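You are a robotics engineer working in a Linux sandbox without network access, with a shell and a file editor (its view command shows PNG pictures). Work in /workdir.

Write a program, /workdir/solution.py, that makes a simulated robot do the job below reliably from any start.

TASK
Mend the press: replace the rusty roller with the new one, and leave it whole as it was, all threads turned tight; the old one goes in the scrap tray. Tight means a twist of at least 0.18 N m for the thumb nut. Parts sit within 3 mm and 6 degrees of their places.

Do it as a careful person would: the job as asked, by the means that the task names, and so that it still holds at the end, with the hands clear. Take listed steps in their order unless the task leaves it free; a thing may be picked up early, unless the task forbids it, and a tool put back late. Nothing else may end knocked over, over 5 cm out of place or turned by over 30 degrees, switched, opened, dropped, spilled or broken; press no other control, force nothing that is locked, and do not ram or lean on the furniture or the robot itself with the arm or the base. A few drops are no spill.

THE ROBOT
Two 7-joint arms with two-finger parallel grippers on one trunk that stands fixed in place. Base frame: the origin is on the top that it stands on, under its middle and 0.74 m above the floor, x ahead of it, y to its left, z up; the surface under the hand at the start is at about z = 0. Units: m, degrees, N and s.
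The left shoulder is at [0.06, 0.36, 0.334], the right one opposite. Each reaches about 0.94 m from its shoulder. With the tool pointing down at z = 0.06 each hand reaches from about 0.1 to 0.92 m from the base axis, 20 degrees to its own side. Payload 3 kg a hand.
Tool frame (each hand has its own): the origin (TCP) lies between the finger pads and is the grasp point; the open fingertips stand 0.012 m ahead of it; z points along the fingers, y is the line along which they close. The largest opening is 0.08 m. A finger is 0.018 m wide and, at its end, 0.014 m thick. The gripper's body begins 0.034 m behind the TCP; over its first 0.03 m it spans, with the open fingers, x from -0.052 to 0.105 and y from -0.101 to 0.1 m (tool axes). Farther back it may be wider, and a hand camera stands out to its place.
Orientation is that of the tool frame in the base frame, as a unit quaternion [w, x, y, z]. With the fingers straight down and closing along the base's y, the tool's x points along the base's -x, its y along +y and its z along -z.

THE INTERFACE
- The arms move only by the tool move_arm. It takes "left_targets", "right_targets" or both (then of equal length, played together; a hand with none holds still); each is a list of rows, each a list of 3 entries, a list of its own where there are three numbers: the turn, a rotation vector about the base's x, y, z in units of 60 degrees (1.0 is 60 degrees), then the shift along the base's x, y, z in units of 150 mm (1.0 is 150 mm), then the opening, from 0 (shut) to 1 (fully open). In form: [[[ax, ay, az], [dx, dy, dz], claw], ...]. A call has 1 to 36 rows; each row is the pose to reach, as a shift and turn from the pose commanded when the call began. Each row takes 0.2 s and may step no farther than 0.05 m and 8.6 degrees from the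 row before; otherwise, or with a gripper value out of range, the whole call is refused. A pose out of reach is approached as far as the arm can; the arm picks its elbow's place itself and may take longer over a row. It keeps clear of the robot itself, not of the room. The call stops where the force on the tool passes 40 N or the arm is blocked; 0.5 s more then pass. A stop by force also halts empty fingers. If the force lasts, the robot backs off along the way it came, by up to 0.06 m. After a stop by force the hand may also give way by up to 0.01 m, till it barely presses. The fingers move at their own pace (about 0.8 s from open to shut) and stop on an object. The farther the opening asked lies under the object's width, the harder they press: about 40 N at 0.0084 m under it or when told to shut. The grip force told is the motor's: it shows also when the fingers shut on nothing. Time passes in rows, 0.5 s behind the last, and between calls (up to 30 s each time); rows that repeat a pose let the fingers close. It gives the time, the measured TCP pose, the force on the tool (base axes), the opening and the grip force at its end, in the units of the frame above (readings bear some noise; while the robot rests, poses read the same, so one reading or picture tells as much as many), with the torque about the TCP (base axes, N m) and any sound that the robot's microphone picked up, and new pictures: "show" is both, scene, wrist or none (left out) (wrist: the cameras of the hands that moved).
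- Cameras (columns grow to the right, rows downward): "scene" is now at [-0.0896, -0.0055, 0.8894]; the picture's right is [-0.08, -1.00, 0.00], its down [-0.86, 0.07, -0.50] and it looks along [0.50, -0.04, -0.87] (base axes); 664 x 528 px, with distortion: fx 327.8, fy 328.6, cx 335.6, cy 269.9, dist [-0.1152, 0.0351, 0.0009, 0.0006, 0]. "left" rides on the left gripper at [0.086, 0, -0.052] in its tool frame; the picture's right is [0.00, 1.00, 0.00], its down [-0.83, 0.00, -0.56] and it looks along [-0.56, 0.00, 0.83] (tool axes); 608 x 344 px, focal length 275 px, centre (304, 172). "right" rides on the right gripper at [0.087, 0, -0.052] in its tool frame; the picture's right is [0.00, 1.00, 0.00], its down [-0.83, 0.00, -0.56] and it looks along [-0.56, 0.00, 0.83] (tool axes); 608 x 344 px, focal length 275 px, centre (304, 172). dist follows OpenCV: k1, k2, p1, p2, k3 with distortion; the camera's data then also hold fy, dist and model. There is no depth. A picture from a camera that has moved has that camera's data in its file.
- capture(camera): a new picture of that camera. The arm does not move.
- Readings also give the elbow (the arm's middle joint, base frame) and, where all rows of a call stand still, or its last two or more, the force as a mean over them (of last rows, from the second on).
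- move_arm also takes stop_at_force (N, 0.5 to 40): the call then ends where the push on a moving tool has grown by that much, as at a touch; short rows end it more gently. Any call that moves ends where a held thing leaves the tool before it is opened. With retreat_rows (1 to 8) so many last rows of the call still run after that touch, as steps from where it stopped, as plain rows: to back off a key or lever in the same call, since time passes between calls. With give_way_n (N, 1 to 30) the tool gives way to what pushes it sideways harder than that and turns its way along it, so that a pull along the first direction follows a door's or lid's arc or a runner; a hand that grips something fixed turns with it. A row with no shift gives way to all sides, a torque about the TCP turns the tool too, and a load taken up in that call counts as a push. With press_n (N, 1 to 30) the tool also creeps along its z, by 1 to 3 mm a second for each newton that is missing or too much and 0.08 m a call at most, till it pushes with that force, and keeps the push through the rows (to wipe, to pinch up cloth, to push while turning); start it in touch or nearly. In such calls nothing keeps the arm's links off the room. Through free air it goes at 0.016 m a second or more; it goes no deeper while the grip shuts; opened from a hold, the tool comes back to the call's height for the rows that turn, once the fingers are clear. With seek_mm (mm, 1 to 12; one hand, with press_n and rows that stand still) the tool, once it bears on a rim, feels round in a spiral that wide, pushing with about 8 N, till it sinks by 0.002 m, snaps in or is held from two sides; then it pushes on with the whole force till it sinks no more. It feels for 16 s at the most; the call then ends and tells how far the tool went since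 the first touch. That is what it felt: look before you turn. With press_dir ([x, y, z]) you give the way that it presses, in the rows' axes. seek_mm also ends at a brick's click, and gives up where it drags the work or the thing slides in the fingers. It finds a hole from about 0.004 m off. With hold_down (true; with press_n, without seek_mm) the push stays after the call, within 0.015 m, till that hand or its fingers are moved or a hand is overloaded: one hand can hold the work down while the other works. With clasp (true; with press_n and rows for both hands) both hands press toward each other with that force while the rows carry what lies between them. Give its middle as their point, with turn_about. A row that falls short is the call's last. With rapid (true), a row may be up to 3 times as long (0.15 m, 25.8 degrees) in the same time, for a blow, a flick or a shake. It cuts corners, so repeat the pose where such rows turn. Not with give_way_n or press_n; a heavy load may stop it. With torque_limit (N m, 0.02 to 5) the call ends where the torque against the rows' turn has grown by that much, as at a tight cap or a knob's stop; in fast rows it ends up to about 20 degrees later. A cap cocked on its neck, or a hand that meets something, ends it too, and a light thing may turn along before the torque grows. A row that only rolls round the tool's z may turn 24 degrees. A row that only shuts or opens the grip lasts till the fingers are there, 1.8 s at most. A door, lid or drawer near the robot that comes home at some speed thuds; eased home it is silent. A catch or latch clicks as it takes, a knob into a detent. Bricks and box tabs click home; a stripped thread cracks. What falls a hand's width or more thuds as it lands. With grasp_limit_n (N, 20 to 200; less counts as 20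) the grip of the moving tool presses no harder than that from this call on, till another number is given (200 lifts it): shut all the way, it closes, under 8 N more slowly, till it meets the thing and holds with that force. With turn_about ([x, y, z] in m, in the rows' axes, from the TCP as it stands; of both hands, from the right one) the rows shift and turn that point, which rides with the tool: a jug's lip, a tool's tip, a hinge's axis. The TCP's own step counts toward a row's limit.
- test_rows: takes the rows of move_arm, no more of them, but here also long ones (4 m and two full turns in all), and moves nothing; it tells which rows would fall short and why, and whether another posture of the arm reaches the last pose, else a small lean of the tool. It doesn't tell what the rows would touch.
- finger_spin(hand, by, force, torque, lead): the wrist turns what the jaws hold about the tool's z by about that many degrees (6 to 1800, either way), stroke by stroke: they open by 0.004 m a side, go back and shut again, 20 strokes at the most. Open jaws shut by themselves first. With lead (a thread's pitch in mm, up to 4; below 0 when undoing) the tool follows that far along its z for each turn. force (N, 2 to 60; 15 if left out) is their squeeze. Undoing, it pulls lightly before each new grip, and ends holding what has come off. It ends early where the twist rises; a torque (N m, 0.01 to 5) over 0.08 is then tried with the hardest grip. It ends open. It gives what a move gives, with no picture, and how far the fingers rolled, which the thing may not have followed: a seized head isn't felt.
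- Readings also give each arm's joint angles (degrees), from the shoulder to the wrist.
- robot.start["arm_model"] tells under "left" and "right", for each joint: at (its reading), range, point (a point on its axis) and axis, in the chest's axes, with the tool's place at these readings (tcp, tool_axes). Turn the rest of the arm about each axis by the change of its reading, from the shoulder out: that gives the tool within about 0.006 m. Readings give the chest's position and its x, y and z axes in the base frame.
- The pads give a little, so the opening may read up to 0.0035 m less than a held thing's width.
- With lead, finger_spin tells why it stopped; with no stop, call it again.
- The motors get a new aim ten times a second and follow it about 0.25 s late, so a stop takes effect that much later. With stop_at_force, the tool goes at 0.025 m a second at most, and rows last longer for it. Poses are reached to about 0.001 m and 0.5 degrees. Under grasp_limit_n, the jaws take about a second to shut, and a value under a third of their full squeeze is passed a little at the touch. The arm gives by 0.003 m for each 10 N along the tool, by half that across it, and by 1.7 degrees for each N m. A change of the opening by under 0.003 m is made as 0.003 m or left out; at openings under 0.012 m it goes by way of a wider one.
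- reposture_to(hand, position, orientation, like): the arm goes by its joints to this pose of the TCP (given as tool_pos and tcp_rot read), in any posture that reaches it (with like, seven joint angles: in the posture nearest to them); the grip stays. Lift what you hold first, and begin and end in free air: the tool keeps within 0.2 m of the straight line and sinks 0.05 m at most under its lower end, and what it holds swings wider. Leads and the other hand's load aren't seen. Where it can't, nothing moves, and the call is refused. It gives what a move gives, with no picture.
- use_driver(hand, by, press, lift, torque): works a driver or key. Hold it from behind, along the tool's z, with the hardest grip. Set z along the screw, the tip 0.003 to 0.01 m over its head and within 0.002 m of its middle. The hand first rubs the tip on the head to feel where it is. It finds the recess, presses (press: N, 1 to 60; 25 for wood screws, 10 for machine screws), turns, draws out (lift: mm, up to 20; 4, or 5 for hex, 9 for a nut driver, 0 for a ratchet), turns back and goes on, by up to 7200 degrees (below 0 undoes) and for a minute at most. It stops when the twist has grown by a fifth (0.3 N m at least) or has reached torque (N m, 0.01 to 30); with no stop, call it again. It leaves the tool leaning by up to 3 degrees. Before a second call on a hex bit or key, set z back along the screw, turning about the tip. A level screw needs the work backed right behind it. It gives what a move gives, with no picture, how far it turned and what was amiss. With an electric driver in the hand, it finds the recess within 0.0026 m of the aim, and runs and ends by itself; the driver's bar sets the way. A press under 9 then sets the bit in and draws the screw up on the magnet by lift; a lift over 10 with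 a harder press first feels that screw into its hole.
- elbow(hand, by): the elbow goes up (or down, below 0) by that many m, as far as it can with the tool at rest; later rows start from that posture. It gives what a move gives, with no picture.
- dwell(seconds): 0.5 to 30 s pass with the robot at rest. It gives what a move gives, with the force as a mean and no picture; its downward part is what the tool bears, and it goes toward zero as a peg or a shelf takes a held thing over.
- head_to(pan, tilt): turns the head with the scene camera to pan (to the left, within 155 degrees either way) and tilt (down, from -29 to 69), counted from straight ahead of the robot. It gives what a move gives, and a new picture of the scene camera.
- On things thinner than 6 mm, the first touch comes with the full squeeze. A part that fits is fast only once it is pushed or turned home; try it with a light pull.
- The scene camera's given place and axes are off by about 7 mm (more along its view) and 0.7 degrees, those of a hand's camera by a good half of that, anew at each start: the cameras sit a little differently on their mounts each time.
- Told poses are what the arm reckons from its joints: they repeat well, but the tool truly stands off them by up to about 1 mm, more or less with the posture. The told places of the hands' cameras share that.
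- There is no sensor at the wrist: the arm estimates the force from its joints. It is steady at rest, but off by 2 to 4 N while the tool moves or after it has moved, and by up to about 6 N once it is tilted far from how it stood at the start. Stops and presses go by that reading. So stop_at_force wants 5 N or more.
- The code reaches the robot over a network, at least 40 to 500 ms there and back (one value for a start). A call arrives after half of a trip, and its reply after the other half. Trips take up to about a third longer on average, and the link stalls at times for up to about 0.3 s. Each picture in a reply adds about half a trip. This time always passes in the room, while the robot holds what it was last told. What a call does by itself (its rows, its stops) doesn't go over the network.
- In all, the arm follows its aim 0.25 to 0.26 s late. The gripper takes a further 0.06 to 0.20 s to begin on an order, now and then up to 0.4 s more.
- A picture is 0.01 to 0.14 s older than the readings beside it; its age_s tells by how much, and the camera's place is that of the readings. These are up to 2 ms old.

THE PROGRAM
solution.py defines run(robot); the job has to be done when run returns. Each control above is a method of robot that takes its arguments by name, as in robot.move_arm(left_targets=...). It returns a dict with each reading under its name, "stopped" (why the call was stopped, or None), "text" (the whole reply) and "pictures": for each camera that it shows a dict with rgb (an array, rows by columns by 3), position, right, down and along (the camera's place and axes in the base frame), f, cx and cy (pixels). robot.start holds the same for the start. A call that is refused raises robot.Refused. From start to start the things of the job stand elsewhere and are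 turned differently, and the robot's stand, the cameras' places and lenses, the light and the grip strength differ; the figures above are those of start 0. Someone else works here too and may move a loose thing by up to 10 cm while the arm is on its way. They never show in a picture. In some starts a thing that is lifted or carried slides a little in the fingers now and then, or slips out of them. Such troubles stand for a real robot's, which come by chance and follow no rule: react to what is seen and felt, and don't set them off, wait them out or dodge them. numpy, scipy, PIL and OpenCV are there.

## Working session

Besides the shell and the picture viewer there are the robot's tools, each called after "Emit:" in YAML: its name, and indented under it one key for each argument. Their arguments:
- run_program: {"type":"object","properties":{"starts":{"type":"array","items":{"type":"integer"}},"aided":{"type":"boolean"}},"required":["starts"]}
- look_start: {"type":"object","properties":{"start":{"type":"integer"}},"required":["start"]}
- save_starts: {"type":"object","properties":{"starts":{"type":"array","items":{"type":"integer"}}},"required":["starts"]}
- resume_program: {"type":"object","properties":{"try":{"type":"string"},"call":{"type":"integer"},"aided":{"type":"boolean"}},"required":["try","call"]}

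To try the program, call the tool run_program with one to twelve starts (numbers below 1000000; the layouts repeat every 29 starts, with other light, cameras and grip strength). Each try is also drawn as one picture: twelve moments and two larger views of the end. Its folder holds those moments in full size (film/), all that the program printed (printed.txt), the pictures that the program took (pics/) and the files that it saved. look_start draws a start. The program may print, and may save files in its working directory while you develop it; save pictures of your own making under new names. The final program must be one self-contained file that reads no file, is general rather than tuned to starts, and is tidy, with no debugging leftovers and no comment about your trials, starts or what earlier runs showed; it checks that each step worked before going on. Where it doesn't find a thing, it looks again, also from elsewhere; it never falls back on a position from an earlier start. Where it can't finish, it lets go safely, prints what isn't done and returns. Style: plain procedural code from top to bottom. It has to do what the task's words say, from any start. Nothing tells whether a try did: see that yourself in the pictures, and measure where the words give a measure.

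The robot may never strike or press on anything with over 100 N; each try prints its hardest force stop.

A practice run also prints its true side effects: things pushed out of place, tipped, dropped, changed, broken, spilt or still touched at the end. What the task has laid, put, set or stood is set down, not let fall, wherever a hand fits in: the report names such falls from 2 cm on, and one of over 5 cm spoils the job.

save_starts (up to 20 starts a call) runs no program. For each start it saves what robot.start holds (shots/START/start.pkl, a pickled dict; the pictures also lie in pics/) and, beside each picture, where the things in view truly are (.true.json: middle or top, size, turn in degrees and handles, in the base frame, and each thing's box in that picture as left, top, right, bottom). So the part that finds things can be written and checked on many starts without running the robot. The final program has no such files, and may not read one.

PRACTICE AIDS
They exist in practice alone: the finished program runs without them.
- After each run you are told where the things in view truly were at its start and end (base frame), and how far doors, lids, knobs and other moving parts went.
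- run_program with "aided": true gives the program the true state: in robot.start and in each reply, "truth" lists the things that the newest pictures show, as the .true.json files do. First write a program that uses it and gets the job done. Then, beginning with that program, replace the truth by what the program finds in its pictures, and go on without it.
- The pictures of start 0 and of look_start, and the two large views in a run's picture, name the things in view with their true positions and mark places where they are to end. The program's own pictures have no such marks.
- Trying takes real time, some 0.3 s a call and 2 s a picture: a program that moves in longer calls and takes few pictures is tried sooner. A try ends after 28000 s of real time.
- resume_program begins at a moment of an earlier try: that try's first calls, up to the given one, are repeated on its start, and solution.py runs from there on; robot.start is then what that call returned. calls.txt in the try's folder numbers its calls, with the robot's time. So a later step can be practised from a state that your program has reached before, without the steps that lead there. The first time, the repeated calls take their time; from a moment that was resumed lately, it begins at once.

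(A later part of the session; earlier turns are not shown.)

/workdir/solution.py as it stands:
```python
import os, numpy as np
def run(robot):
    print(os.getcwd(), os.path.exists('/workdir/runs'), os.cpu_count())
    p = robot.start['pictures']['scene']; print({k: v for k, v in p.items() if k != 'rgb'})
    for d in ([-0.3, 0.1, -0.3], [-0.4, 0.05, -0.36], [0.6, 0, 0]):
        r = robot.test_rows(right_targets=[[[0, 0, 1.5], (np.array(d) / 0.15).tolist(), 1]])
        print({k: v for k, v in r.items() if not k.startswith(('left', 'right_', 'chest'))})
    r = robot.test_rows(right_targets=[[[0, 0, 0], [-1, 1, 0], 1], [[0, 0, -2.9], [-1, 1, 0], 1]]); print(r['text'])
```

```bash
cd /workdir; cat src/b_vision.py; cat dev/off.py; head -c 1500 runs/014_start0/printed.txt
```

```text
# ---------------------------------------------------------------- seeing

def ramp(values, zero, one):
    return np.clip((values - zero) / (one - zero), 0, 1)


def colour_maps(image):
    """For each pixel and colour, from 0 to 1, how well they match. Light counts from that of the mat."""
    light = image.max(2)
    plain = light - image.min(2) < 0.19 * light
    mat = np.clip(np.median(np.r_[light[plain & (light < 95)], 60]), 35, 85)
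    white = np.median(np.vstack([image[plain & (light > 1.7 * mat)], np.ones(3)]), 0)
    hue, strength, light = cv2.split(cv2.cvtColor(np.float32(image * white.mean() / white / mat), cv2.COLOR_RGB2HSV))
    teal, red, yellow, rust = (ramp(abs((hue - centre + 180) % 360 - 180), width + 4, width - 4)
                               for centre, width in ((178, 26), (355, 13), (42, 15), (18, 11)))
    return np.dstack([teal * ramp(strength, 0.25, 0.4), red * ramp(strength, 0.35, 0.5),
                      yellow * ramp(strength, 0.5, 0.62), rust * ramp(strength, 0.25, 0.4),
                      ramp(strength, 0.24, 0.16) * ramp(light, 1.2, 1.6),
                      ramp(strength, 0.3, 0.18) * (0.35 + 0.65 * ramp(light, 1.15, 1.5)),
                      ramp(strength, 0.45, 0.3) * ramp(light, 1.75, 1.35), np.zeros_like(hue)])


def make_view(picture, hand, tool, gap):
    image = cv2.GaussianBlur(picture['rgb'].astype(np.float32), (0, 0), 0.7)
    told = pose(picture['position'])
    told[:3, :3] = np.array([picture['right'], picture['down'], picture['along']]).T
    return SimpleNamespace(image=image, colours=colour_maps(image), told=told, hand=hand, f=picture['f'],
                           centre=np.array([picture['cx'], picture['cy']]) - 0.5,
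                           size=np.array(image.shape[1::-1]), fingers=fingers(tool, gap))


def camera(view):
    """The camera's pose: as told, and corrected for how it sits on its mount."""
    return view.told @ job.mounts[view.hand]


def project(view, points):
    """The pixels of points, their depths, and which of them lie in the picture."""
    local = apply(inv(camera(view)), points)
    pixels = local[..., :2] / np.maximum(local[..., 2:], MM) * view.f + view.centre
    return pixels, local[..., 2], ((pixels > 2) & (pixels < view.size - 3)).all(-1)


def sight(view, pixels):
    """The camera's place, and the rays through pixels, one unit deep."""
    eye = camera(view)
    return eye[:3, 3], np.c_[(pixels - view.centre) / view.f, np.ones(len(pixels))] @ eye[:3, :3].T


def sample(image, pixels):
    """Interpolated values at a two-dimensional array of pixels."""
    pixels = pixels.astype(np.float32)
    return cv2.remap(image, pixels[..., 0], pixels[..., 1], cv2.INTER_LINEAR, borderMode=cv2.BORDER_REPLICATE)


def unhidden(view, points, others):
    eye = camera(view)[:3, 3]
    return project(view, points)[2] & (cast(others + [view.fingers], eye, points - eye, 0.3 * MM)[0] > 1)


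def outline(thing, eye):
    """Points on a thing's sharp edges and on the flanks of its rods, and the edges' directions."""
    rows, eye = [thing.creases], apply(inv(thing.pose), eye)
    for _, centre, half, axis in thing.solids:
        if axis is not None:
            along = np.eye(3)[axis]
            toward = (eye - centre) * (1 - along)
            lean = min(1, half[axis - 1] / norm(toward))
            for side in (-1, 1):
                out = (lean * toward + side * np.sqrt(1 - lean ** 2) * np.cross(along, toward)) / norm(toward)
                points = centre + out * half + spread(0.9 * half[axis], 3 * MM) * along
                points = points[~within(thing.solids, points + 0.2 * MM * out)]
                rows.append((points, np.tile(along, (len(points), 1))))
    points, along = (np.vstack(column) for column in zip(*rows))
    return apply(thing.pose, points), along @ thing.pose[:3, :3].T


def find_edges(view, thing, reach):
    """Looks for each visible edge point of a thing within reach pixels of where it should be."""
    scene = known(thing) + [thing]
    points, along = outline(thing, camera(view)[:3, 3])
    seen = unhidden(view, points, scene)
    if seen.sum() < 4:
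        return None
    points, pixels = points[seen], project(view, points[seen])[0]
    run = project(view, points + 0.1 * MM * along[seen])[0] - pixels
    run /= norm(run, axis=1)[:, None] + 1e-12
    across = run[:, ::-1] * (1, -1)
    steps = np.arange(-reach - 2, reach + 2.1, 0.5)
    lines = pixels[:, None] + steps[:, None] * across[:, None]
    profile = np.mean([sample(view.image, lines + k * run[:, None]) for k in (-1.5, 0, 1.5)], 0)
    slope = norm(profile[:, 5:-3] - profile[:, 3:-5], axis=2)
    contrast = slope / (profile[:, 4:-4].mean(2) + 30)
    index = np.arange(len(points))
    maps = view.colours[tuple(np.clip(lines.round().astype(int), 0, view.size - 1).T[::-1])].transpose(1, 0, 2)
    before, after = (cast(scene + [view.fingers], *sight(view, pixels + k * across))[1] for k in (-1.5, 1.5))
    fitting = 1.0
    for part_of_line, own, facing in ((maps[:, :-8], before, after), (maps[:, 8:], after, before)):
        fitting = fitting * np.where(own[:, None] == OTHER, 1 - part_of_line[index, :, facing],
                                     part_of_line[index, :, own])
    merit = contrast / (contrast + 0.1) * (0.4 + 0.6 * fitting)
    peaks = (slope[:, 1:-1] >= slope[:, :-2]) * (slope[:, 1:-1] > slope[:, 2:])
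    best = (merit[:, 1:-1] * peaks * np.exp(-(steps[5:-5] / reach) ** 2)).argmax(1) + 1
    low, peak, high = (slope[index, best + k] for k in (-1, 0, 1))
    offset = steps[best + 4] + 0.25 * np.clip((low - high) / np.minimum(low - 2 * peak + high, -1e-6), -1, 1)
    weight = peaks.any(1) * ramp(contrast[index, best], 0.025, 0.1) * (0.4 + 0.6 * fitting[index, best])
    return SimpleNamespace(points=points, pixels=pixels, across=across, merit=merit, offset=offset,
                           weight=weight, border=before != after)


def vote(views, thing, slack, axes):
    """Moves a thing to that of many poses nearby where its edges meet those in the pictures best."""
    start = thing.pose
    for scale, reach in ((1.2, 30), (0.4, 14), (0.15, 8)):
        poses, votes, count = scatter(thing.pose, slack * scale, 1500, axes), 0, 1
        for view in views:
            edges = find_edges(view, thing, reach)
            if edges is not None:
                own = apply(inv(thing.pose), edges.points)
                pixels = project(view, own @ poses[:, :3, :3].transpose(0, 2, 1) + poses[:, None, :3, 3])[0]
                steps = (((pixels - edges.pixels) * edges.across).sum(2) + reach) * 2
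                merit = cv2.blur(edges.merit, (reach // 4 * 2 - 1, 1))
                votes += merit[np.arange(len(own)), np.clip(steps.round().astype(int), 0, 4 * reach)].sum(1)
                count += len(own)
        turns = Rotation.from_matrix(poses[:, :3, :3] @ start[:3, :3].T).as_rotvec()
        strain = np.c_[(poses[:, :3, 3] - start[:3, 3]) @ axes, turns @ axes] / (slack + 1e-6)
        thing.pose = poses[np.argmax(votes / count - 0.008 * (strain ** 2).sum(1))]


def fit(views, things, slack, axes=np.eye(3), mount_slack=None, reaches=(4, 3, 2)):
    """Moves things, and with mount_slack the camera on its mount, till the edges agree.

    slack tells by how much each of three shifts and three turns, in the given axes, may be off.
    """
    slack = np.r_[np.tile(slack, len(things)), np.zeros(6) if mount_slack is None else mount_slack]
    total = np.zeros(len(slack))
    for reach in reaches:
        rows, offsets, weights = [np.zeros((0, len(slack)))], [[]], [[]]
        for view in views:
            eye = camera(view)
            for k, thing in enumerate(things):
                edges = find_edges(view, thing, reach)
                if edges is None:
                    continue
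                local = apply(inv(eye), edges.points)
                pull = np.c_[edges.across, -(edges.across * local[:, :2]).sum(1) / local[:, 2]] * view.f / local[:, 2:]
                push = pull @ eye[:3, :3].T
                row = np.zeros((len(local), len(slack)))
                row[:, 6 * k:6 * k + 6] = np.c_[push @ axes, np.cross(edges.points - thing.pose[:3, 3], push) @ axes]
                row[:, -6:] = -np.c_[pull, np.cross(local, pull)]
                rows.append(row * slack), offsets.append(edges.offset), weights.append(edges.weight)
        rows, offsets, weights = np.vstack(rows), np.concatenate(offsets), np.concatenate(weights)
        step = np.zeros(len(slack))
        for width in np.geomspace(reach, reach / 4, 8):
            weighted = rows.T * weights / (1 + ((offsets - rows @ step) / width) ** 2)
            step = np.linalg.solve(weighted @ rows + np.eye(len(slack)), weighted @ offsets - total)
        total += step
        moves = (step * slack).reshape(-1, 2, 3)
        for thing, (shift, turn) in zip(things, moves):
            thing.pose = nudged(thing.pose, axes @ shift, axes @ turn)
        job.mounts[views[0].hand] = job.mounts[views[0].hand] @ pose(*moves[-1])


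def agreement(views, thing):
    """From 0 to 1, how well the pictures show the thing where it is thought to be."""
    sums = np.full(7, 1e-9)
    for view in views:
        points, sides, colours = thing.skin
        points = apply(thing.pose, points)
        area = np.maximum(0, ((camera(view)[:3, 3] - points) * (sides @ thing.pose[:3, :3].T)).sum(1))
        seen = unhidden(view, points, known(thing) + [thing])
        column, row = project(view, points[seen])[0].round().astype(int).T
        sums[:3] += area.sum(), area[seen].sum(), area[seen] @ view.colours[row, column, colours[seen]]
        edges = find_edges(view, thing, 3)
        if edges is not None:
            count = np.where(edges.border, 1, 0.3)
            sums[3:5] += count.sum(), count @ (ramp(edges.weight, 0, 0.6) * ramp(abs(edges.offset), 1.8, 0.8))
    whole, visible, coloured, expected, found = sums[:5]
    return ramp(visible / whole, 0.03, 0.12) * ramp(coloured / visible, 0.2, 0.75) * found / expected


def evidence(view, thing):
    """Per pixel and colour, how much better the thing explains it than what else is known there."""
    pixels = np.dstack(np.meshgrid(*(np.arange(0, n, 2) for n in view.size)))
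    depth, behind = cast(known(thing) + [view.fingers], *sight(view, pixels.reshape(-1, 2)))
    maps = view.colours[::2, ::2]
    behind = behind.reshape(maps.shape[:2] + (1,))
    explained = np.take_along_axis(maps, behind, 2)
    width = int(thing.radius * view.f / camera(view)[2, 3]) + 6
    around = cv2.blur(maps * (behind == OTHER), (width, width))
    return maps - np.maximum(explained, 0.3 + 0.5 * around), depth.reshape(maps.shape[:2])


def rate(thing, poses, views, proofs, count):
    """How much of the pictures each of many poses of a thing would explain."""
    points, sides, colours = (column[:count] for column in thing.skin)
    scores = np.zeros(len(poses))
    for view, (gain, depth) in zip(views, proofs):
        for k in range(0, len(poses), 2000):
            local = (inv(camera(view)) @ poses[k:k + 2000]).astype(np.float32)
            x, y, z = (local[:, :3, :3] @ points.T.astype(np.float32) + local[:, :3, 3:]).transpose(1, 0, 2)
            z = np.maximum(z, MM)
            eye = -np.einsum('nji,nj->ni', local[:, :3, :3], local[:, :3, 3])
            area = np.maximum(0, eye @ sides.T - (points * sides).sum(1)) / norm(eye, axis=1)[:, None]
            column, row = (((w / z * view.f + c) / 2).round().astype(int) for w, c in zip((x, y), view.centre))
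            seen = (column >= 0) & (column < depth.shape[1]) & (row >= 0) & (row < depth.shape[0])
            column, row = column * seen, row * seen
            scores[k:k + 2000] += (area * seen * (z < depth[row, column] + 3 * MM) * gain[row, column, colours]).sum(1)
    return scores


def settle(views, thing, slack, axes=np.eye(3)):
    """Refines a pose that is nearly right, and gives its agreement."""
    vote(views, thing, slack, axes)
    fit(views, [thing], slack, axes)
    return agreement(views, thing)


def search(views, thing, guesses, slack, tries=5):
    """Refines the most telling of many guessed poses. Leaves the best one and gives its agreement."""
    proofs = [evidence(view, thing) for view in views]
    scores, best, best_pose = rate(thing, guesses, views, proofs, 90), -1, None
    for _ in range(tries):
        first = thing.pose = guesses[scores.argmax()]
        for scale in (1.5, 1, 0.5):
            near = scatter(thing.pose, FLAT * scale, 150)
            thing.pose = near[rate(thing, near, views, proofs, 400).argmax()]
        quality = settle(views, thing, slack)
        if quality > best:
            best, best_pose = quality, thing.pose
        alike = np.einsum('nij,ij->n', guesses[:, :3, :3], first[:3, :3]) > 2.7
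        scores[alike & (norm(guesses[:, :3, 3] - first[:3, 3], axis=1) < thing.radius / 2)] = -np.inf
    thing.pose = best_pose
    return best


def scatter(start, slack, count, axes=np.eye(3)):
    """A pose, followed by random ones around it."""
    moves = job.random.normal(size=(count, 6)) * slack
    moves[0] = 0
    return nudged(start, moves[:, :3] @ axes.T, moves[:, 3:] @ axes.T)


def lying(thing, centre, reach, count, faces=6):
    """Random poses of a thing that rests on one of its faces, on the mat or on something else."""
    rests = pose(turn=np.array([0 * X, 2 * X, X, -X, Y, -Y]) * 90 * DEG)
    face = job.random.integers(faces, size=count) * job.random.integers(2, size=count)
    poses = pose(turn=job.random.uniform(-np.pi, np.pi, (count, 1)) * Z) @ rests[face]
    middles = np.c_[centre[:2] + job.random.uniform(-reach, reach, (count, 2)), np.ones(count)]
    below = 1 - cast(known(thing), middles, -Z)[0]
    ground = np.where(job.random.random(count) < 0.7, np.maximum(below, job.ground), job.ground)
    middles[:, 2] = ground + abs(poses[:, 2, :3]) @ thing.half
    poses[:, :3, 3] = middles - poses[:, :3, :3] @ thing.middle
    return poses
"""offline helpers"""
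import pickle, glob, time, os, sys
for f in ('a_head', 'b_vision'): exec(open('/workdir/src/%s.py' % f).read())
from PIL import Image
def load(f, hand=None):
    d = pickle.load(open('/workdir/runs/' + f + '.pkl', 'rb')); p = d['pic']
    if hand is None:
        hand = min(('left', 'right'), key=lambda h: norm(np.array(d[h + '_tool_pos']) - p['position']))
    w, x, y, z = d[hand + '_tcp_rot']
    v = make_view(p, hand, pose(d[hand + '_tool_pos'], Rotation.from_quat([x, y, z, w]).as_rotvec()), d[hand + '_finger_gap'])
    v.rgb = p['rgb']; v.truth = d.get('truth'); v.name = f; v.tool = v.fingers.pose
    return v
def fmt(T): return str(np.round(T[:3, 3] * 1000, 2).tolist()) + str(np.round(Rotation.from_matrix(T[:3, :3]).as_rotvec() / DEG, 2).tolist())
def draw(v, things, sc=2, crop=True):
    im = cv2.resize(np.clip(v.image, 0, 255).astype(np.uint8), None, fx=sc, fy=sc, interpolation=cv2.INTER_CUBIC); P = []
    for t in things:
        e = find_edges(v, t, 3)
        if e is None: continue
        P.append(e.pixels)
        for u, w, o in zip(e.pixels, e.weight, e.offset):
            cv2.circle(im, tuple(((u + .5) * sc - .5).round().astype(int)), 1, (0, 255, 0) if w > .3 and abs(o) < 1 else (255, 0, 255), -1)
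    if crop and P:
        uv = np.vstack(P); a = np.maximum(uv.min(0) - 15, 0).astype(int); b = (uv.max(0) + 15).astype(int)
        im = im[a[1] * sc:b[1] * sc, a[0] * sc:b[0] * sc]
    return im
def sheet(ims, out='/workdir/v/m.png', width=1800):
    rows = []; cur = []; x = 0
    for a in ims:
        if x + a.shape[1] > width and cur: rows.append(cur); cur = []; x = 0
        cur.append(a); x += a.shape[1] + 4
    rows.append(cur)
    W = np.zeros((sum(max(a.shape[0] for a in r) + 4 for r in rows), max(sum(a.shape[1] + 4 for a in r) for r in rows), 3), np.uint8); y = 0
    for r in rows:
        x = 0
        for a in r: W[y:y + a.shape[0], x:x + a.shape[1]] = a; x += a.shape[1] + 4
        y += max(a.shape[0] for a in r) + 4
    Image.fromarray(W).save(out)
make_things(); job.mounts = {'left': np.eye(4), 'right': np.eye(4)}
FLAT = np.array([4 * MM, 4 * MM, 0, 0, 0, 4 * DEG])
MOUNT = np.array([5 * MM] * 3 + [0.6 * DEG] * 3)
job.random = np.random.default_rng(0); job.ground = 0.009
def reset():
    for t in job.things: t.pose = None
def seat(*parts):
    for p in parts: p.pose = job.press.pose @ p.seat
def tr(v, name, near=None):
    c = [t for t in v.truth if t['name'] == name]
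    return np.array(c[0]['centre']) if c else None
def calib(V, parts, guess):
    reset()
    whole = model('whole', job.press.solids + [(c, m + p.seat[:3, 3], h, a) for p in parts for c, m, h, a in p.solids])
    search(V[:1], whole, lying(whole, guess, 0.05, 8000, 1), 2 * FLAT); first = whole.pose; pl = []
    for v in V:
        search([v], whole, scatter(first, 3 * FLAT * [1, 1, 0, 0, 0, .2], 600), FLAT, tries=1); pl.append(whole.pose[:3, 3])
    whole.pose = nudged(first, np.mean(pl, 0) - first[:3, 3])
    fit(V, [whole], FLAT + [0, 0, MM, 0, 0, 0], mount_slack=MOUNT, reaches=(20, 14, 10, 7, 5))
    job.press.pose = whole.pose; seat(*parts)
    fit(V, [job.press] + parts, FLAT + [0, 0, .5 * MM, 0, 0, 0], mount_slack=MOUNT, reaches=(4, 3, 2, 2))
NAMES = {'top cover': [job.cover], 'top plate': [job.plate], 'thumb nut': job.nuts, 'bearing block': job.blocks, 'rusty roller': [job.old], 'new roller': [job.new], 'scrap tray': [job.tray], 'die press frame': [job.press]}
def from_truth(truth, off=(0, 0, 0)):
    used = {}
    for t in truth:
        if t['name'] in NAMES and 'centre' in t:
            i = used.get(t['name'], 0); used[t['name']] = i + 1; th = NAMES[t['name']][i]
            R = pose(turn=Z * (t['yaw'] + 90) * DEG); m = th.middle * Z
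            th.pose = nudged(R, np.array(t['centre']) - m + off)
/workdir/runs/014_start0 True 2
{'position': array([-0.0896, -0.0055,  0.8894]), 'right': array([-0.079 , -0.9969,  0.    ]), 'down': array([-0.8641,  0.0685, -0.4986]), 'along': array([ 0.497 , -0.0394, -0.8668]), 'f': 327.8, 'cx': 335.6, 'cy': 269.9, 'fy': 328.6, 'dist': array([-0.1152,  0.0351,  0.0009,  0.0006,  0.    ]), 'model': 'radial', 'age_s': 0.086}
{'stopped': None, 'text': 'every row is in reach', 'every row is in reach': '', 'truth': [{'name': 'new roller', 'centre': [0.305, -0.24, 0.025], 'size': [0.138, 0.032, 0.032], 'yaw': -90.0, 'tilt': 11, 'foot_top_z': [0.006, 0.044]}, {'name': 'top cover', 'centre': [0.355, 0.0, 0.156], 'size': [0.155, 0.075, 0.05], 'yaw': -90.0, 'tilt': 0, 'foot_top_z': [0.131, 0.181]}, {'name': 'press scrap', 'top': [0.44, 0.23, 0.013], 'size': [0.174, 0.074], 'yaw': -90.0}, {'name': 'leaflet', 'centre': [0.618, 0.27, 0.133], 'size': [0.42, 0.193, 0.265], 'yaw': -90.0, 'tilt': 0, 'foot_top_z': [0.0, 0.265]}, {'name': 'scrap tray', 'centre': [0.44, 0.23, 0.023], 'size': [0.18, 0.08, 0.028], 'yaw': -90.0, 'tilt': 0, 'foot_top_z': [0.009, 0.037]}], 'pictures': {}}
{'stopped': None, 'text': 'right hand would fall short: row 1 (row 1: joint 4 at its end (1 is at the shoulder); short by 0.143 m and 23.0 degrees; no clear posture reaches the last pose from here)', 'right hand would fall short': 'row 1 (row 1: joint 4 at its end (1 is at the shoulder); short by 0.143 m and 23.0 degrees; no clear posture reaches the last pose from here)', 'trut
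```

```bash
cd /workdir; cat dev/lib0.py; echo ------; cat dev/e9.py; echo -----; cat dev/e10.py | head -150; ls runs/008_start0 runs/012_start0 | head -60
```

```text
import numpy as np, cv2, pickle, time
from scipy.spatial.transform import Rotation as Rot

S = {}
def init(robot):
    S['robot'] = robot; S['r'] = robot.start
    S['claw'] = {h: min(1.0, robot.start[h + '_finger_gap'] / 0.08) for h in ('left', 'right')}
def pos(h): return np.array(S['r'][h + '_tool_pos'], float)
def rot(h):
    w, x, y, z = S['r'][h + '_tcp_rot']
    return Rot.from_quat([x, y, z, w])
def down(yaw=0, pitch=0, roll=0):
    return Rot.from_euler('z', yaw, degrees=True) * Rot.from_euler('y', pitch, degrees=True) * Rot.from_euler('x', roll, degrees=True) * Rot.from_quat([0, 1, 0, 0])
def rep(tag, h):
    r = S['r']
    e = (rot(h) * down().inv()).as_euler('ZYX', degrees=True)
    print(f"{tag:12s} t={r['time']:.1f} {h[0]} p={np.round(pos(h),4).tolist()} ypr={np.round(e,1).tolist()} F={r[h+'_wrist_force']} T={r[h+'_wrist_torque']} gap={r[h+'_finger_gap']} gf={r[h+'_finger_force']} stop={r['stopped']} j={r[h+'_joint angles']}")
    extra = [l for l in r['text'].split('\n') if not l.startswith(('time', 'left_', 'right_', 'chest', 'head', 'left joints', 'right joints'))]
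    if extra: print('      ', extra)
def call(name, **kw):
    S['r'] = getattr(S['robot'], name)(**kw)
    return S['r']
def goto(h, p=None, R=None, claw=None, step=0.04, hold=0, tag='goto', **kw):
    if claw is not None: S['claw'][h] = claw
    d = np.zeros(3) if p is None else np.array(p, float) - pos(h)
    rv = np.zeros(3) if R is None else (R * rot(h).inv()).as_rotvec(degrees=True)
    n = max(1, int(np.ceil(max(np.linalg.norm(d) / step, np.linalg.norm(rv) / 8))))
    rows = [[(rv * k / n / 60).tolist(), (d * k / n / 0.15).tolist(), S['claw'][h]] for k in range(1, n + 1)]
    rows += [rows[-1]] * hold
    call('move_arm', **{h + '_targets': rows}, **kw)
    rep(tag, h)
    return S['r']
def grip(h, w, **kw):
    return goto(h, claw=w / 0.08, hold=kw.pop('hold', 2), tag='grip', **kw)
def snap(cam, name=None):
    r = S['robot'].capture(camera=cam); S['truth'] = r.get('truth')
    pic = r['pictures'][cam]
    if name:
        pickle.dump({k: v for k, v in S['r'].items() if k != 'pictures'} | {'pic': pic, 'truth': r.get('truth')}, open(name + '.pkl', 'wb'))
    return pic
def lookat(h, target, dist, yaw, pitch=0, roll=0, name=None):
    R = down(yaw, pitch, roll)
    p = np.array(target) - R.apply(np.array([0.086, 0, -0.052]) + dist * np.array([-0.56, 0, 0.828]))
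    goto(h, p, R, hold=1, tag='look')
    return snap(h, name)
def truth(names=None):
    for t in S.get('truth') or []:
        if names is None or any(n in t['name'] for n in names): print('   T', {k: v for k, v in t.items() if k != 'box'})
def T(name):
    for t in S.get('truth') or []:
        if t['name'] == name: return t
def inhand(h, name, tag):
    snap(h, tag); t = T(name)
    if t: print('   IN', tag, 't=%.1f' % S['r']['time'], np.round(rot(h).inv().apply(np.array(t['centre']) - pos(h)) * 1000, 1), t['centre'], t['yaw'], t['tilt'], S['r'][h + '_finger_gap'])
    else: print('   IN', tag, 'not seen')
------
import sys
_log = open('log.txt', 'w')
_p = print
def print(*a): _p(*a, file=_log, flush=True)
def rep(tag, h):
    r = S['r']
    e = (rot(h) * down().inv()).as_euler('ZYX', degrees=True)
    print(f"{tag:10s} t={r['time']:.1f} p={np.round(pos(h)*1000,1).tolist()} ypr={np.round(e,1).tolist()} F={r[h+'_wrist_force']} gap={r[h+'_finger_gap']} {(r['stopped'] or '')[:150]}")
    extra = [l for l in r['text'].split('\n') if not l.startswith(('time', 'left', 'right', 'chest', 'head', 'stopped','joints'))]
    if extra: print('      ', extra)
def settle(h, p, R, n=3):
    for i in range(n):
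        if np.linalg.norm(pos(h) - p) < 0.00025: break
        goto(h, p, R, hold=1, tag='settle')
def pick(h, name, dz, yaw, w):
    snap('scene'); t = T(name)
    c = np.array(t['centre']); print(name, t['centre'], t['yaw'], t['tilt'])
    goto(h, [pos(h)[0], pos(h)[1], 0.24])
    goto(h, [c[0], c[1], 0.24], down(yaw), claw=w / 0.08)
    goto(h, c + [0, 0, dz + 0.03], down(yaw), hold=1)
    goto(h, c + [0, 0, dz], down(yaw), hold=1); settle(h, c + [0, 0, dz], down(yaw))
    grip(h, 0)
    goto(h, [c[0], c[1], 0.22], step=0.02)
def tryin(h, name, xy, yaw, z0, z1, offs):
    for o in offs:
        p = np.array([xy[0] + o[0] / 1000, xy[1] + o[1] / 1000, z0])
        print('--- offset', o)
        goto(h, p, down(yaw), hold=1); settle(h, p, down(yaw))
        inhand(h, name, None)
        goto(h, [p[0], p[1], z1], down(yaw), step=0.003, stop_at_force=6, tag='DOWN')
        inhand(h, name, None)
        if o is not offs[-1]: goto(h, [pos(h)[0], pos(h)[1], z0], step=0.01)
def run(robot):
    init(robot); h = 'right'; C = np.array([0.35547, -0.00086])
    pick(h, 'new roller', 0.003, 90, 0.05)
    goto(h, [C[0], C[1], 0.22], down(90))
    tryin(h, 'new roller', C, 90, 0.155, 0.098, [(1.5, 0), (3, 0), (0, 1.5), (0, 3), (0, -1.5), (0, 0)])
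    grip(h, 0.044); goto(h, pos(h) + [0, 0, 0.1]); snap('scene'); truth()
-----
def run(robot):
    init(robot); h = 'right'; C = np.array([0.35547, -0.00086])
    pick(h, [0.3053, -0.2405, 0.028], 90, 0.05)
    seekin(h, 'new roller', C, 90, 0.150, 0.098, [(3, 0), (0, 2), (-2, -2), (2, 2.5)])
    grip(h, 0.044); goto(h, pos(h) + [0, 0, 0.1])
    pick(h, [0.5545, -0.1505, 0.0205], 0, 0.036)
    seekin(h, 'bearing block', C + [0, -0.06], 0, 0.158, 0.125, [(0, 0), (1, 0), (0, 1), (2, 0), (0, -2), (-2, 2)])
    grip(h, 0.036); goto(h, pos(h) + [0, 0, 0.1])
    pick(h, [0.3343, 0.2375, 0.0295], 90, 0.036)
    seekin(h, 'bearing block', C + [0, 0.06], 0, 0.158, 0.125, [(1.5, -1.5), (0, 0)])
    grip(h, 0.036); goto(h, pos(h) + [0, 0, 0.1])
    pick(h, [0.4655, -0.201, 0.0305], 90, 0.04)
    seekin(h, 'top plate', C, 90, 0.181, 0.147, [(0, 0), (1, 0), (0, 2), (-2, 2), (0, 0)])
    grip(h, 0.04); goto(h, pos(h) + [0, 0, 0.1]); snap('scene'); truth(['block', 'plate', 'roller'])
runs/008_start0:
calls.txt
film
film.png
h00.pkl
h01.pkl
h02.pkl
h03.pkl
h10.pkl
h11.pkl
h12.pkl
h13.pkl
i0.pkl
i1.pkl
i2.pkl
i3.pkl
j0.pkl
j1.pkl
j2.pkl
j3.pkl
j4.pkl
pics
printed.txt
solution.py

runs/012_start0:
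calls.txt
film
film.png
log.txt
pics
printed.txt
solution.py
```

View /workdir/start0/pics/000_scene.png

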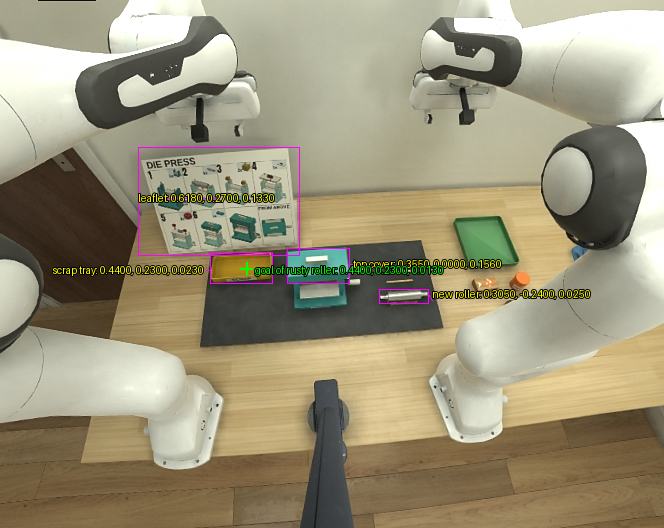

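```bash
cd /workdir; for r in 005 006 007 008; do echo "== $r"; sed -n '/^def run/,$p' runs/${r}_start0/solution.py | head -70; done; echo; cat dev/e11.py | sed -n '1,80p'
```

```text
== 005
def run(robot):
    init(robot)
    c = np.array([0.355, 0.0, 0.0])
    h = 'right'
    n = c + [-0.02, -0.06, 0]
    goto(h, n + [0, 0, 0.19], down(90), claw=0.5, hold=1)
    goto(h, n + [0, 0, 0.153], down(90), hold=1, stop_at_force=8)
    snap(h, 'd0')
    for i in range(4):
        r = call('finger_spin', hand=h, by=-720, lead=-1.0, force=30, torque=0.6)
        rep('spin', h)
        snap(h, 'd%d' % (i + 1)); truth(['nut'])
        if r[h + '_finger_force'] > 3: break
== 006
def run(robot):
    init(robot)
    c = np.array([0.355, 0.0, 0.0])
    h = 'right'
    S['claw'][h] = 0.0
    n = c + [-0.02, -0.06, 0]
    goto(h, n + [0, 0, 0.20], down(90), step=0.01, hold=1)
    snap(h, 'e0'); truth(['nut'])
    goto(h, n + [0, 0, 0.23], down(90), hold=1)
    p = c + [-0.11, -0.04, 0]
    goto(h, c + [0, -0.04, 0.23])
    p = c + [0.0, 0.16, 0]
    p = c + [-0.02, 0.20, 0]
    goto(h, p + [0, 0, 0.23], down(90))
    goto(h, p + [0, 0, 0.035], down(90))
    goto(h, p + [0, 0, 0.015], down(90), stop_at_force=6, step=0.003)
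    grip(h, 0.04)
    goto(h, p + [0, 0, 0.23], down(90))
    snap(h, 'e1'); truth(['nut'])
    n = c + [0.02, 0.06, 0]
    goto(h, n + [0, 0, 0.23], down(90), claw=0.5, hold=1)
    goto(h, n + [0, 0, 0.153], down(90), hold=1, stop_at_force=8)
    for i in range(3):
        t = time.time()
        r = call('finger_spin', hand=h, by=-1800, lead=-1.0)
        rep('spin', h); print('real', time.time() - t)
        snap(h, 'e%d' % (i + 2)); truth(['nut'])
        if r[h + '_finger_force'] > 3: break
== 007
def run(robot):
    init(robot)
    c = np.array([0.355, 0.0, 0.0])
    h = 'right'
    S['claw'][h] = 0.0
    n = c + [0.02, 0.06, 0]
    goto(h, n + [0, 0, 0.20], step=0.01, hold=1)
    goto(h, n + [0, 0, 0.23], down(180))
    goto(h, n + [0, 0, 0.23], down(90))
    p = c + [-0.02, 0.28, 0]
    goto(h, p + [0, 0, 0.23], down(90))
    goto(h, p + [0, 0, 0.035], down(90))
    goto(h, p + [0, 0, 0.015], down(90), stop_at_force=6, step=0.003)
    grip(h, 0.04)
    goto(h, p + [0, 0, 0.23], down(90))
    for i, y in enumerate([0, 90]):
        lookat(h, c + [0, 0, 0.14], 0.15, y, name='f%d' % i)
    goto(h, c + [0, 0, 0.2], down(90))
    goto(h, c + [0, 0, 0.153], down(90), hold=1, stop_at_force=8)
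    grip(h, 0)
    snap(h, 'f2')
    goto(h, c + [0, 0, 0.18], down(90), step=0.005, hold=1)
    snap(h, 'f3'); truth(['plate', 'block'])
    goto(h, c + [0, 0, 0.23], down(90))
    p = c + [0.14, -0.2, 0]
    goto(h, p + [0, 0, 0.23], down(90))
    p = c + [0.11, -0.2, 0]
    goto(h, p + [0, 0, 0.045], down(90))
    goto(h, p + [0, 0, 0.02], down(90), stop_at_force=6, step=0.003)
    grip(h, 0.06)
    goto(h, p + [0, 0, 0.23], down(90))
    for i, y in enumerate([0, 45, 90, 135, 180]):
        lookat(h, c + [0, 0, 0.125], 0.17, y, name='g%d' % i)
    truth(['plate', 'block', 'roller', 'frame'])
    goto(h, c + [0, 0, 0.25], down(90))
== 008
def run(robot):
    init(robot)
    c = np.array([0.355, 0.0, 0.0])
    h = 'right'
    for k, (s, p) in enumerate([(-1, [0.11, -0.05, 0]), (1, [0.0, -0.24, 0])]):
        p = c + ([-0.12, 0.12, 0] if s > 0 else [-0.05, 0.17, 0])
        b = c + [0, 0.06 * s, 0]
        goto(h, b + [0, 0, 0.2], down(0), claw=0.45)
        goto(h, b + [0, 0, 0.15], down(0), hold=1)
        goto(h, b + [0, 0, 0.1325], down(0), hold=1, stop_at_force=8)
        snap(h, 'h%d0' % k)
        grip(h, 0)
        snap(h, 'h%d1' % k)
        goto(h, b + [0, 0, 0.17], down(0), step=0.005, hold=1)
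        snap(h, 'h%d2' % k); truth(['block'])
        goto(h, b + [0, 0, 0.23], down(0))
        p = c + ([-0.02, 0.24, 0] if s > 0 else [0.13, 0.06, 0])
        p = c + ([-0.02, 0.24, 0] if s > 0 else [0.2, -0.15, 0])
        goto(h, p + [0, 0, 0.23], down(90 if s > 0 else 0))
        goto(h, p + [0, 0, 0.045])
        goto(h, p + [0, 0, 0.01], stop_at_force=6, step=0.003)
        grip(h, 0.036)
        goto(h, pos(h) + [0, 0, 0.05]); snap(h, 'h%d3' % k); truth(['block'])
        goto(h, p + [0, 0, 0.23])
    goto(h, c + [0, 0, 0.2], down(90), claw=0.7)
    snap(h, 'i0')
    goto(h, c + [0, 0, 0.125], down(90), hold=1)
    goto(h, c + [0, 0, 0.104], down(90), hold=1, stop_at_force=8)
    grip(h, 0)
    snap(h, 'i1')
    goto(h, c + [0, 0, 0.17], down(90), step=0.008, hold=1)
    snap(h, 'i2'); truth(['rusty'])
    goto(h, c + [0, 0, 0.23], down(90))
    p = np.array([0.44, 0.23, 0])
    goto(h, p + [0, 0, 0.23], down(90))
    goto(h, p + [0, 0, 0.05], down(90))
    goto(h, p + [0, 0, 0.02], stop_at_force=6, step=0.003)
    grip(h, 0.04)
    snap(h, 'i3'); truth(['rusty', 'scrap'])
    goto(h, p + [0, 0, 0.23], down(90))
    for i, y in enumerate([0, 45, 90, 135, 180]):
        lookat(h, c + [0, 0, 0.125], 0.17, y, name='j%d' % i)
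    goto(h, c + [0, 0, 0.25], down(90))

def run(robot):
    init(robot); h = 'right'; C = np.array([0.35547, -0.00086])
    pick(h, [0.335, 0.1985, 0.023], 90, 0.04)
    seekin(h, 'thumb nut', C + [0.02, 0.06], 90, 0.174, 0.151, [(0, 0), (1.5, 0), (0, -2.5), (-2, 2), (0, 0)])
    for i in range(5):
        call('finger_spin', hand=h, by=1800, lead=1.0, torque=0.3); rep('spin', h); print(S['r']['right_joint angles']); show(h, 'thumb nut')
        if S['r']['stopped']: break
    grip(h, 0.04); goto(h, pos(h) + [0, 0, 0.06]); snap('scene'); truth(['nut', 'plate'])
```

```bash
cd /workdir; cut -c1-220 runs/011_start0/log.txt | head -90; cat dev/t5.py | head -60
```

```text
new roller [0.305, -0.24, 0.025] -90.0 11
goto       t=562.6 p=[354.6, 0.2, 239.8] ypr=[89.8, -0.2, 0.1] F=[0.5, -0.7, -0.9] gap=0.04 
goto       t=564.7 p=[304.9, -240.0, 239.7] ypr=[89.9, -0.2, -0.1] F=[1.0, -0.3, 0.0] gap=0.0501 
goto       t=566.8 p=[305.4, -239.6, 58.7] ypr=[90.2, 0.4, 0.1] F=[0.8, -1.2, 1.1] gap=0.0501 
goto       t=567.8 p=[304.9, -240.1, 27.8] ypr=[90.2, -0.2, 0.1] F=[-0.3, -0.5, -0.6] gap=0.0501 
grip       t=569.4 p=[305.2, -240.2, 27.6] ypr=[90.2, -0.2, 0.1] F=[-0.4, -1.0, -0.3] gap=0.0311 
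goto       t=572.0 p=[304.7, -240.0, 220.7] ypr=[90.0, -0.1, 0.1] F=[-0.1, -0.1, -4.1] gap=0.0311 
goto       t=574.0 p=[355.6, -1.0, 219.6] ypr=[90.2, -0.1, 0.1] F=[-0.4, -0.4, -4.2] gap=0.0311 
--- offset (1.5, 0)
goto       t=575.3 p=[356.8, -1.1, 154.9] ypr=[89.6, -0.0, -0.3] F=[-0.2, 0.1, -3.2] gap=0.0311 
settle     t=576.3 p=[357.0, -0.1, 155.3] ypr=[90.1, -0.0, 0.2] F=[-0.6, -0.7, -3.7] gap=0.0311 
settle     t=577.3 p=[357.9, -1.2, 155.0] ypr=[90.1, -0.0, 0.2] F=[0.0, -1.4, -4.2] gap=0.0311 
settle     t=578.3 p=[356.6, -1.2, 154.1] ypr=[90.1, 0.0, -0.3] F=[0.6, -0.5, -1.9] gap=0.0311 
   IN None t=578.3 [-0.2 -0.4  3.1] [0.357, -0.001, 0.151] -90.0 12 0.0311
DOWN       t=580.9 p=[355.3, -0.6, 132.7] ypr=[90.2, 0.1, -0.2] F=[-3.7, -1.2, -3.4] gap=0.0311 stopped in row 9 (right hand): the force on the tool changed by as much as was asked; the commanded pose now lies on the row
   IN None t=580.9 [-0.6  0.3  2.7] [0.355, 0.0, 0.13] -90.0 11 0.0311
goto       t=582.3 p=[356.6, -1.3, 154.9] ypr=[90.0, 0.0, -0.3] F=[0.0, -1.2, -2.7] gap=0.0311 
--- offset (3, 0)
goto       t=583.3 p=[358.7, -0.3, 155.3] ypr=[90.0, 0.0, 0.2] F=[-0.1, -0.6, -2.8] gap=0.0311 
settle     t=584.3 p=[358.7, -1.3, 155.4] ypr=[90.0, 0.0, 0.2] F=[0.0, -0.8, -3.0] gap=0.0311 
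settle     t=585.3 p=[358.5, -0.3, 154.3] ypr=[90.0, 0.0, 0.2] F=[0.0, -0.9, -3.0] gap=0.0311 
settle     t=586.3 p=[358.4, -1.3, 155.6] ypr=[90.2, 0.0, -0.3] F=[0.3, -0.1, -3.0] gap=0.0311 
   IN None t=586.3 [-0.3  0.4  2.6] [0.358, -0.001, 0.153] -90.0 12 0.0311
DOWN       t=588.5 p=[357.9, -0.9, 139.9] ypr=[90.2, 0.0, -0.3] F=[0.2, -1.2, -1.8] gap=0.0311 stopped in row 7 (right hand): the force on the tool changed by as much as was asked; the commanded pose now lies on the row'
   IN None t=588.5 [ 0.1 -0.1  2.9] [0.358, -0.001, 0.137] -90.0 12 0.0311
goto       t=589.7 p=[357.8, -1.5, 155.4] ypr=[90.2, 0.0, -0.3] F=[1.2, -0.5, -3.1] gap=0.0311 
--- offset (0, 1.5)
goto       t=590.9 p=[356.3, 1.1, 155.5] ypr=[89.6, 0.0, 0.2] F=[1.4, -0.8, -3.3] gap=0.0311 
settle     t=591.9 p=[355.1, 0.9, 154.3] ypr=[90.1, -0.0, 0.2] F=[1.3, -0.4, -2.8] gap=0.0311 
settle     t=592.9 p=[355.0, -0.2, 154.5] ypr=[90.1, 0.0, -0.3] F=[0.2, -0.1, -2.6] gap=0.0311 
settle     t=593.9 p=[356.1, 0.9, 155.6] ypr=[90.2, -0.0, 0.3] F=[-0.3, -0.4, -3.9] gap=0.0311 
   IN None t=593.9 [-0.1  0.1  2.6] [0.356, 0.001, 0.153] -90.0 11 0.0311
DOWN       t=596.0 p=[355.4, 1.4, 140.9] ypr=[90.2, -0.0, 0.3] F=[0.7, -0.9, -2.2] gap=0.0311 stopped in row 7 (right hand): the force on the tool changed by as much as was asked; the commanded pose now lies on the row's
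   IN None t=596.0 [-0.6  0.4  2.9] [0.355, 0.002, 0.138] -90.0 11 0.0311
goto       t=597.2 p=[355.6, 0.6, 155.0] ypr=[90.2, -0.0, 0.2] F=[0.0, -0.1, -4.0] gap=0.0311 
--- offset (0, 3)
goto       t=598.3 p=[355.8, 2.3, 155.2] ypr=[90.2, -0.0, 0.2] F=[0.8, 0.4, -3.0] gap=0.0311 
settle     t=599.3 p=[355.7, 2.3, 155.3] ypr=[89.6, -0.0, -0.3] F=[0.6, 0.3, -2.3] gap=0.0311 
settle     t=600.3 p=[354.9, 2.4, 154.4] ypr=[90.1, -0.0, 0.3] F=[1.0, 1.3, -2.9] gap=0.0311 
settle     t=601.3 p=[355.8, 1.5, 155.8] ypr=[90.1, 0.0, -0.3] F=[0.4, -0.8, -3.7] gap=0.0311 
   IN None t=601.3 [-0.5 -0.2  2.8] [0.356, 0.002, 0.153] -90.0 12 0.0311
DOWN       t=603.4 p=[355.9, 1.6, 140.8] ypr=[90.1, 0.0, -0.3] F=[-0.1, -0.8, -2.3] gap=0.0311 stopped in row 7 (right hand): the force on the tool changed by as much as was asked; the commanded pose now lies on the row'
   IN None t=603.4 [-0.4 -0.1  2.8] [0.356, 0.002, 0.138] -90.0 12 0.0311
goto       t=604.6 p=[355.7, 2.1, 155.5] ypr=[90.1, 0.0, -0.2] F=[-1.0, 0.5, -3.7] gap=0.0311 
--- offset (0, -1.5)
goto       t=605.6 p=[355.3, -3.2, 154.4] ypr=[90.1, 0.0, -0.2] F=[0.7, -0.4, -3.2] gap=0.0311 
settle     t=606.6 p=[355.8, -2.3, 154.9] ypr=[89.6, 0.0, 0.3] F=[0.9, -0.5, -3.7] gap=0.0311 
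settle     t=607.6 p=[355.6, -2.4, 154.9] ypr=[90.1, 0.1, -0.2] F=[0.6, -0.7, -4.2] gap=0.0311 
   IN None t=607.6 [-0.4  0.6  2.9] [0.355, -0.002, 0.152] -90.0 12 0.0311
DOWN       t=609.7 p=[355.1, -2.1, 140.7] ypr=[90.0, 0.1, -0.2] F=[-1.4, 0.1, -2.5] gap=0.0311 stopped in row 6 (right hand): the force on the tool changed by as much as was asked; the commanded pose now lies on the row'
   IN None t=609.7 [-0.1  0.1  2.7] [0.355, -0.002, 0.138] -90.0 12 0.0311
goto       t=610.9 p=[355.4, -2.3, 155.2] ypr=[90.1, 0.0, -0.2] F=[1.3, 0.7, -4.0] gap=0.0311 
--- offset (0, 0)
goto       t=612.0 p=[355.7, -0.8, 155.0] ypr=[90.1, -0.0, 0.3] F=[1.4, -0.4, -3.3] gap=0.0311 
   IN None t=612.0 [-0.8 -0.3  3. ] [0.356, 0.0, 0.152] -90.0 11 0.0311
DOWN       t=616.7 p=[355.1, -0.8, 104.7] ypr=[90.1, 0.1, -0.1] F=[0.5, 0.6, -1.7] gap=0.0311 stopped in row 20 (right hand): the force on the tool changed by as much as was asked; the commanded pose now lies on the row'
   IN None t=616.7 [-0.8  0.1  2.7] [0.355, 0.0, 0.102] -90.0 12 0.0311
grip       t=618.3 p=[355.1, -0.8, 104.7] ypr=[90.1, 0.1, -0.1] F=[0.4, 0.5, 1.2] gap=0.0442 
goto       t=619.5 p=[355.5, -0.9, 204.6] ypr=[90.1, 0.0, -0.2] F=[-0.6, -1.4, 0.8] gap=0.0442 
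   T {'name': 'new roller', 'centre': [0.355, 0.0, 0.102], 'size': [0.138, 0.032, 0.032], 'yaw': -90.0, 'tilt': 11, 'foot_top_z': [0.083, 0.121]}
   T {'name': 'bearing block', 'centre': [0.334, 0.238, 0.02], 'size': [0.021, 0.024, 0.022], 'yaw': 0.0, 'tilt': 0, 'foot_top_z': [0.009, 0.031]}
   T {'name': 'top plate', 'centre': [0.465, -0.2, 0.022], 'size': [0.144, 0.064, 0.026], 'yaw': -90.0, 'tilt': 0, 'foot_top_z': [0.009, 0.035]}
   T {'name': 'top cover', 'centre': [0.254, 0.241, 0.034], 'size': [0.155, 0.075, 0.05], 'yaw': -90.0, 'tilt': 0, 'foot_top_z': [0.009, 0.059]}
   T {'name': 'thumb nut', 'centre': [0.334, 0.28, 0.017], 'size': [0.027, 0.027, 0.016], 'yaw': 88.0, 'tilt': 0, 'foot_top_z': [0.009, 0.025]}
   T {'name': 'thumb nut', 'centre': [0.334, 0.199, 0.017], 'size': [0.027, 0.027, 0.016], 'yaw': -90.0, 'tilt': 0, 'foot_top_z': [0.009, 0.025]}
   T {'name': 'rusty roller', 'centre': [0.44, 0.231, 0.029], 'size': [0.138, 0.032, 0.032], 'yaw': -90.0, 'tilt': 11, 'foot_top_z': [0.01, 0.048]}
   T {'name': 'press scrap', 'top': [0.44, 0.23, 0.013], 'size': [0.174, 0.074], 'yaw': -90.0}
   T {'name': 'press crank', 'centre': [0.355, -0.012, 0.062], 'moves': 'turns', 'axis': [0.0, -1.0, 0.0], 'pivot': [0.355, 0.0, 0.065], 'now': 0.0, 'shut_open': [0.0, 360.0]}
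   T {'name': 'die press frame', 'centre': [0.355, 0.0, 0.081], 'size': [0.15, 0.12, 0.144], 'yaw': -90.0, 'tilt': 0, 'foot_top_z': [0.009, 0.153]}
   T {'name': 'project board', 'centre': [0.355, 0.0, 0.008], 'size': [0.68, 0.3, 0.015], 'yaw': -90.0, 'tilt': 0, 'foot_top_z': [0.0, 0.015]}
   T {'name': 'scrap tray', 'centre': [0.44, 0.23, 0.023], 'size': [0.18, 0.08, 0.028], 'yaw': -90.0, 'tilt': 0, 'foot_top_z': [0.009, 0.037]}
   T {'name': 'leaflet', 'centre': [0.618, 0.27, 0.133], 'size': [0.42, 0.193, 0.265], 'yaw': -90.0, 'tilt': 0, 'foot_top_z': [0.0, 0.265]}
from off import *
job.mounts['right'] = pose(np.array([-4.08, 3.95, -4.94]) * MM, X * -0.27 * DEG)
def tune(make, p, groups, steps=(0.8, 0.4, 0.2)):
    def cost(p):
        th = model('x', make(**p)); tot = 0; n = 0
        for V, T, sl, pre in groups:
            reset(); pre(); th.pose = T; fit(V, [th], sl, reaches=(4, 3, 2))
            for v in V:
                e = find_edges(v, th, 3); tot += (e.weight * np.exp(-(e.offset / .8) ** 2)).sum(); n += len(e.weight)
        return tot / n
    best = cost(p); print(round(best, 3))
    for s in steps:
        for k in p:
            for d in (s, -s):
                while True:
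                    q = dict(p); q[k] = round(q[k] + d, 2); c = cost(q)
                    if c <= best + 0.001: break
                    best, p = c, q
    print(round(best, 3), p)
F = FLAT + [0, 0, MM, 0, 0, 0]; none = lambda: None
def block(w, i, o, x, k0, k1): return [box(YELLOW, (-w, w), (-i, i), (0, k1))] + [box(YELLOW, (-x, x), (i * s, o * s), (k0, k1)) for s in (-1, 1)]
tune(block, dict(w=7.5, i=7.5, o=10.5, x=12, k0=4, k1=22), [([load('009_start0/k%d' % i) for i in (5, 6, 7)] + [load('008_start0/h03')], pose((.5553, -.150, -.0003)), F, none)])
def roll(c): return lambda r, l, o, ol, j, jl: [rod(c, 1, (0, 0, 0), r, l), rod(STEEL, 1, (0, 0, 0), o, ol), rod(STEEL, 1, (0, 0, 0), j, jl)]
v = load('008_start0/i2'); v3 = load('008_start0/i3'); FREE = np.array([3 * MM] * 3 + [3 * DEG] * 3)
tune(roll(RUST), dict(r=16, l=46, o=10, ol=52.5, j=7.5, jl=69), [([v], pose(v.tool[:3, 3] - Z * .002), FREE, none), ([load('009_start0/k9'), load('009_start0/k10')], pose((.4405, .231, .029)), FREE, none)])
tune(roll(STEEL), dict(r=16, l=46, o=10, ol=52.5, j=7.5, jl=69), [([load(n) for n in '003_start0/a0 003_start0/a1 003_start0/a5 003_start0/a7 009_start0/k10 009_start0/k8 008_start0/h00 008_start0/j4'.split()], pose((.3055, -.2408, .025)), F, none)])
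```

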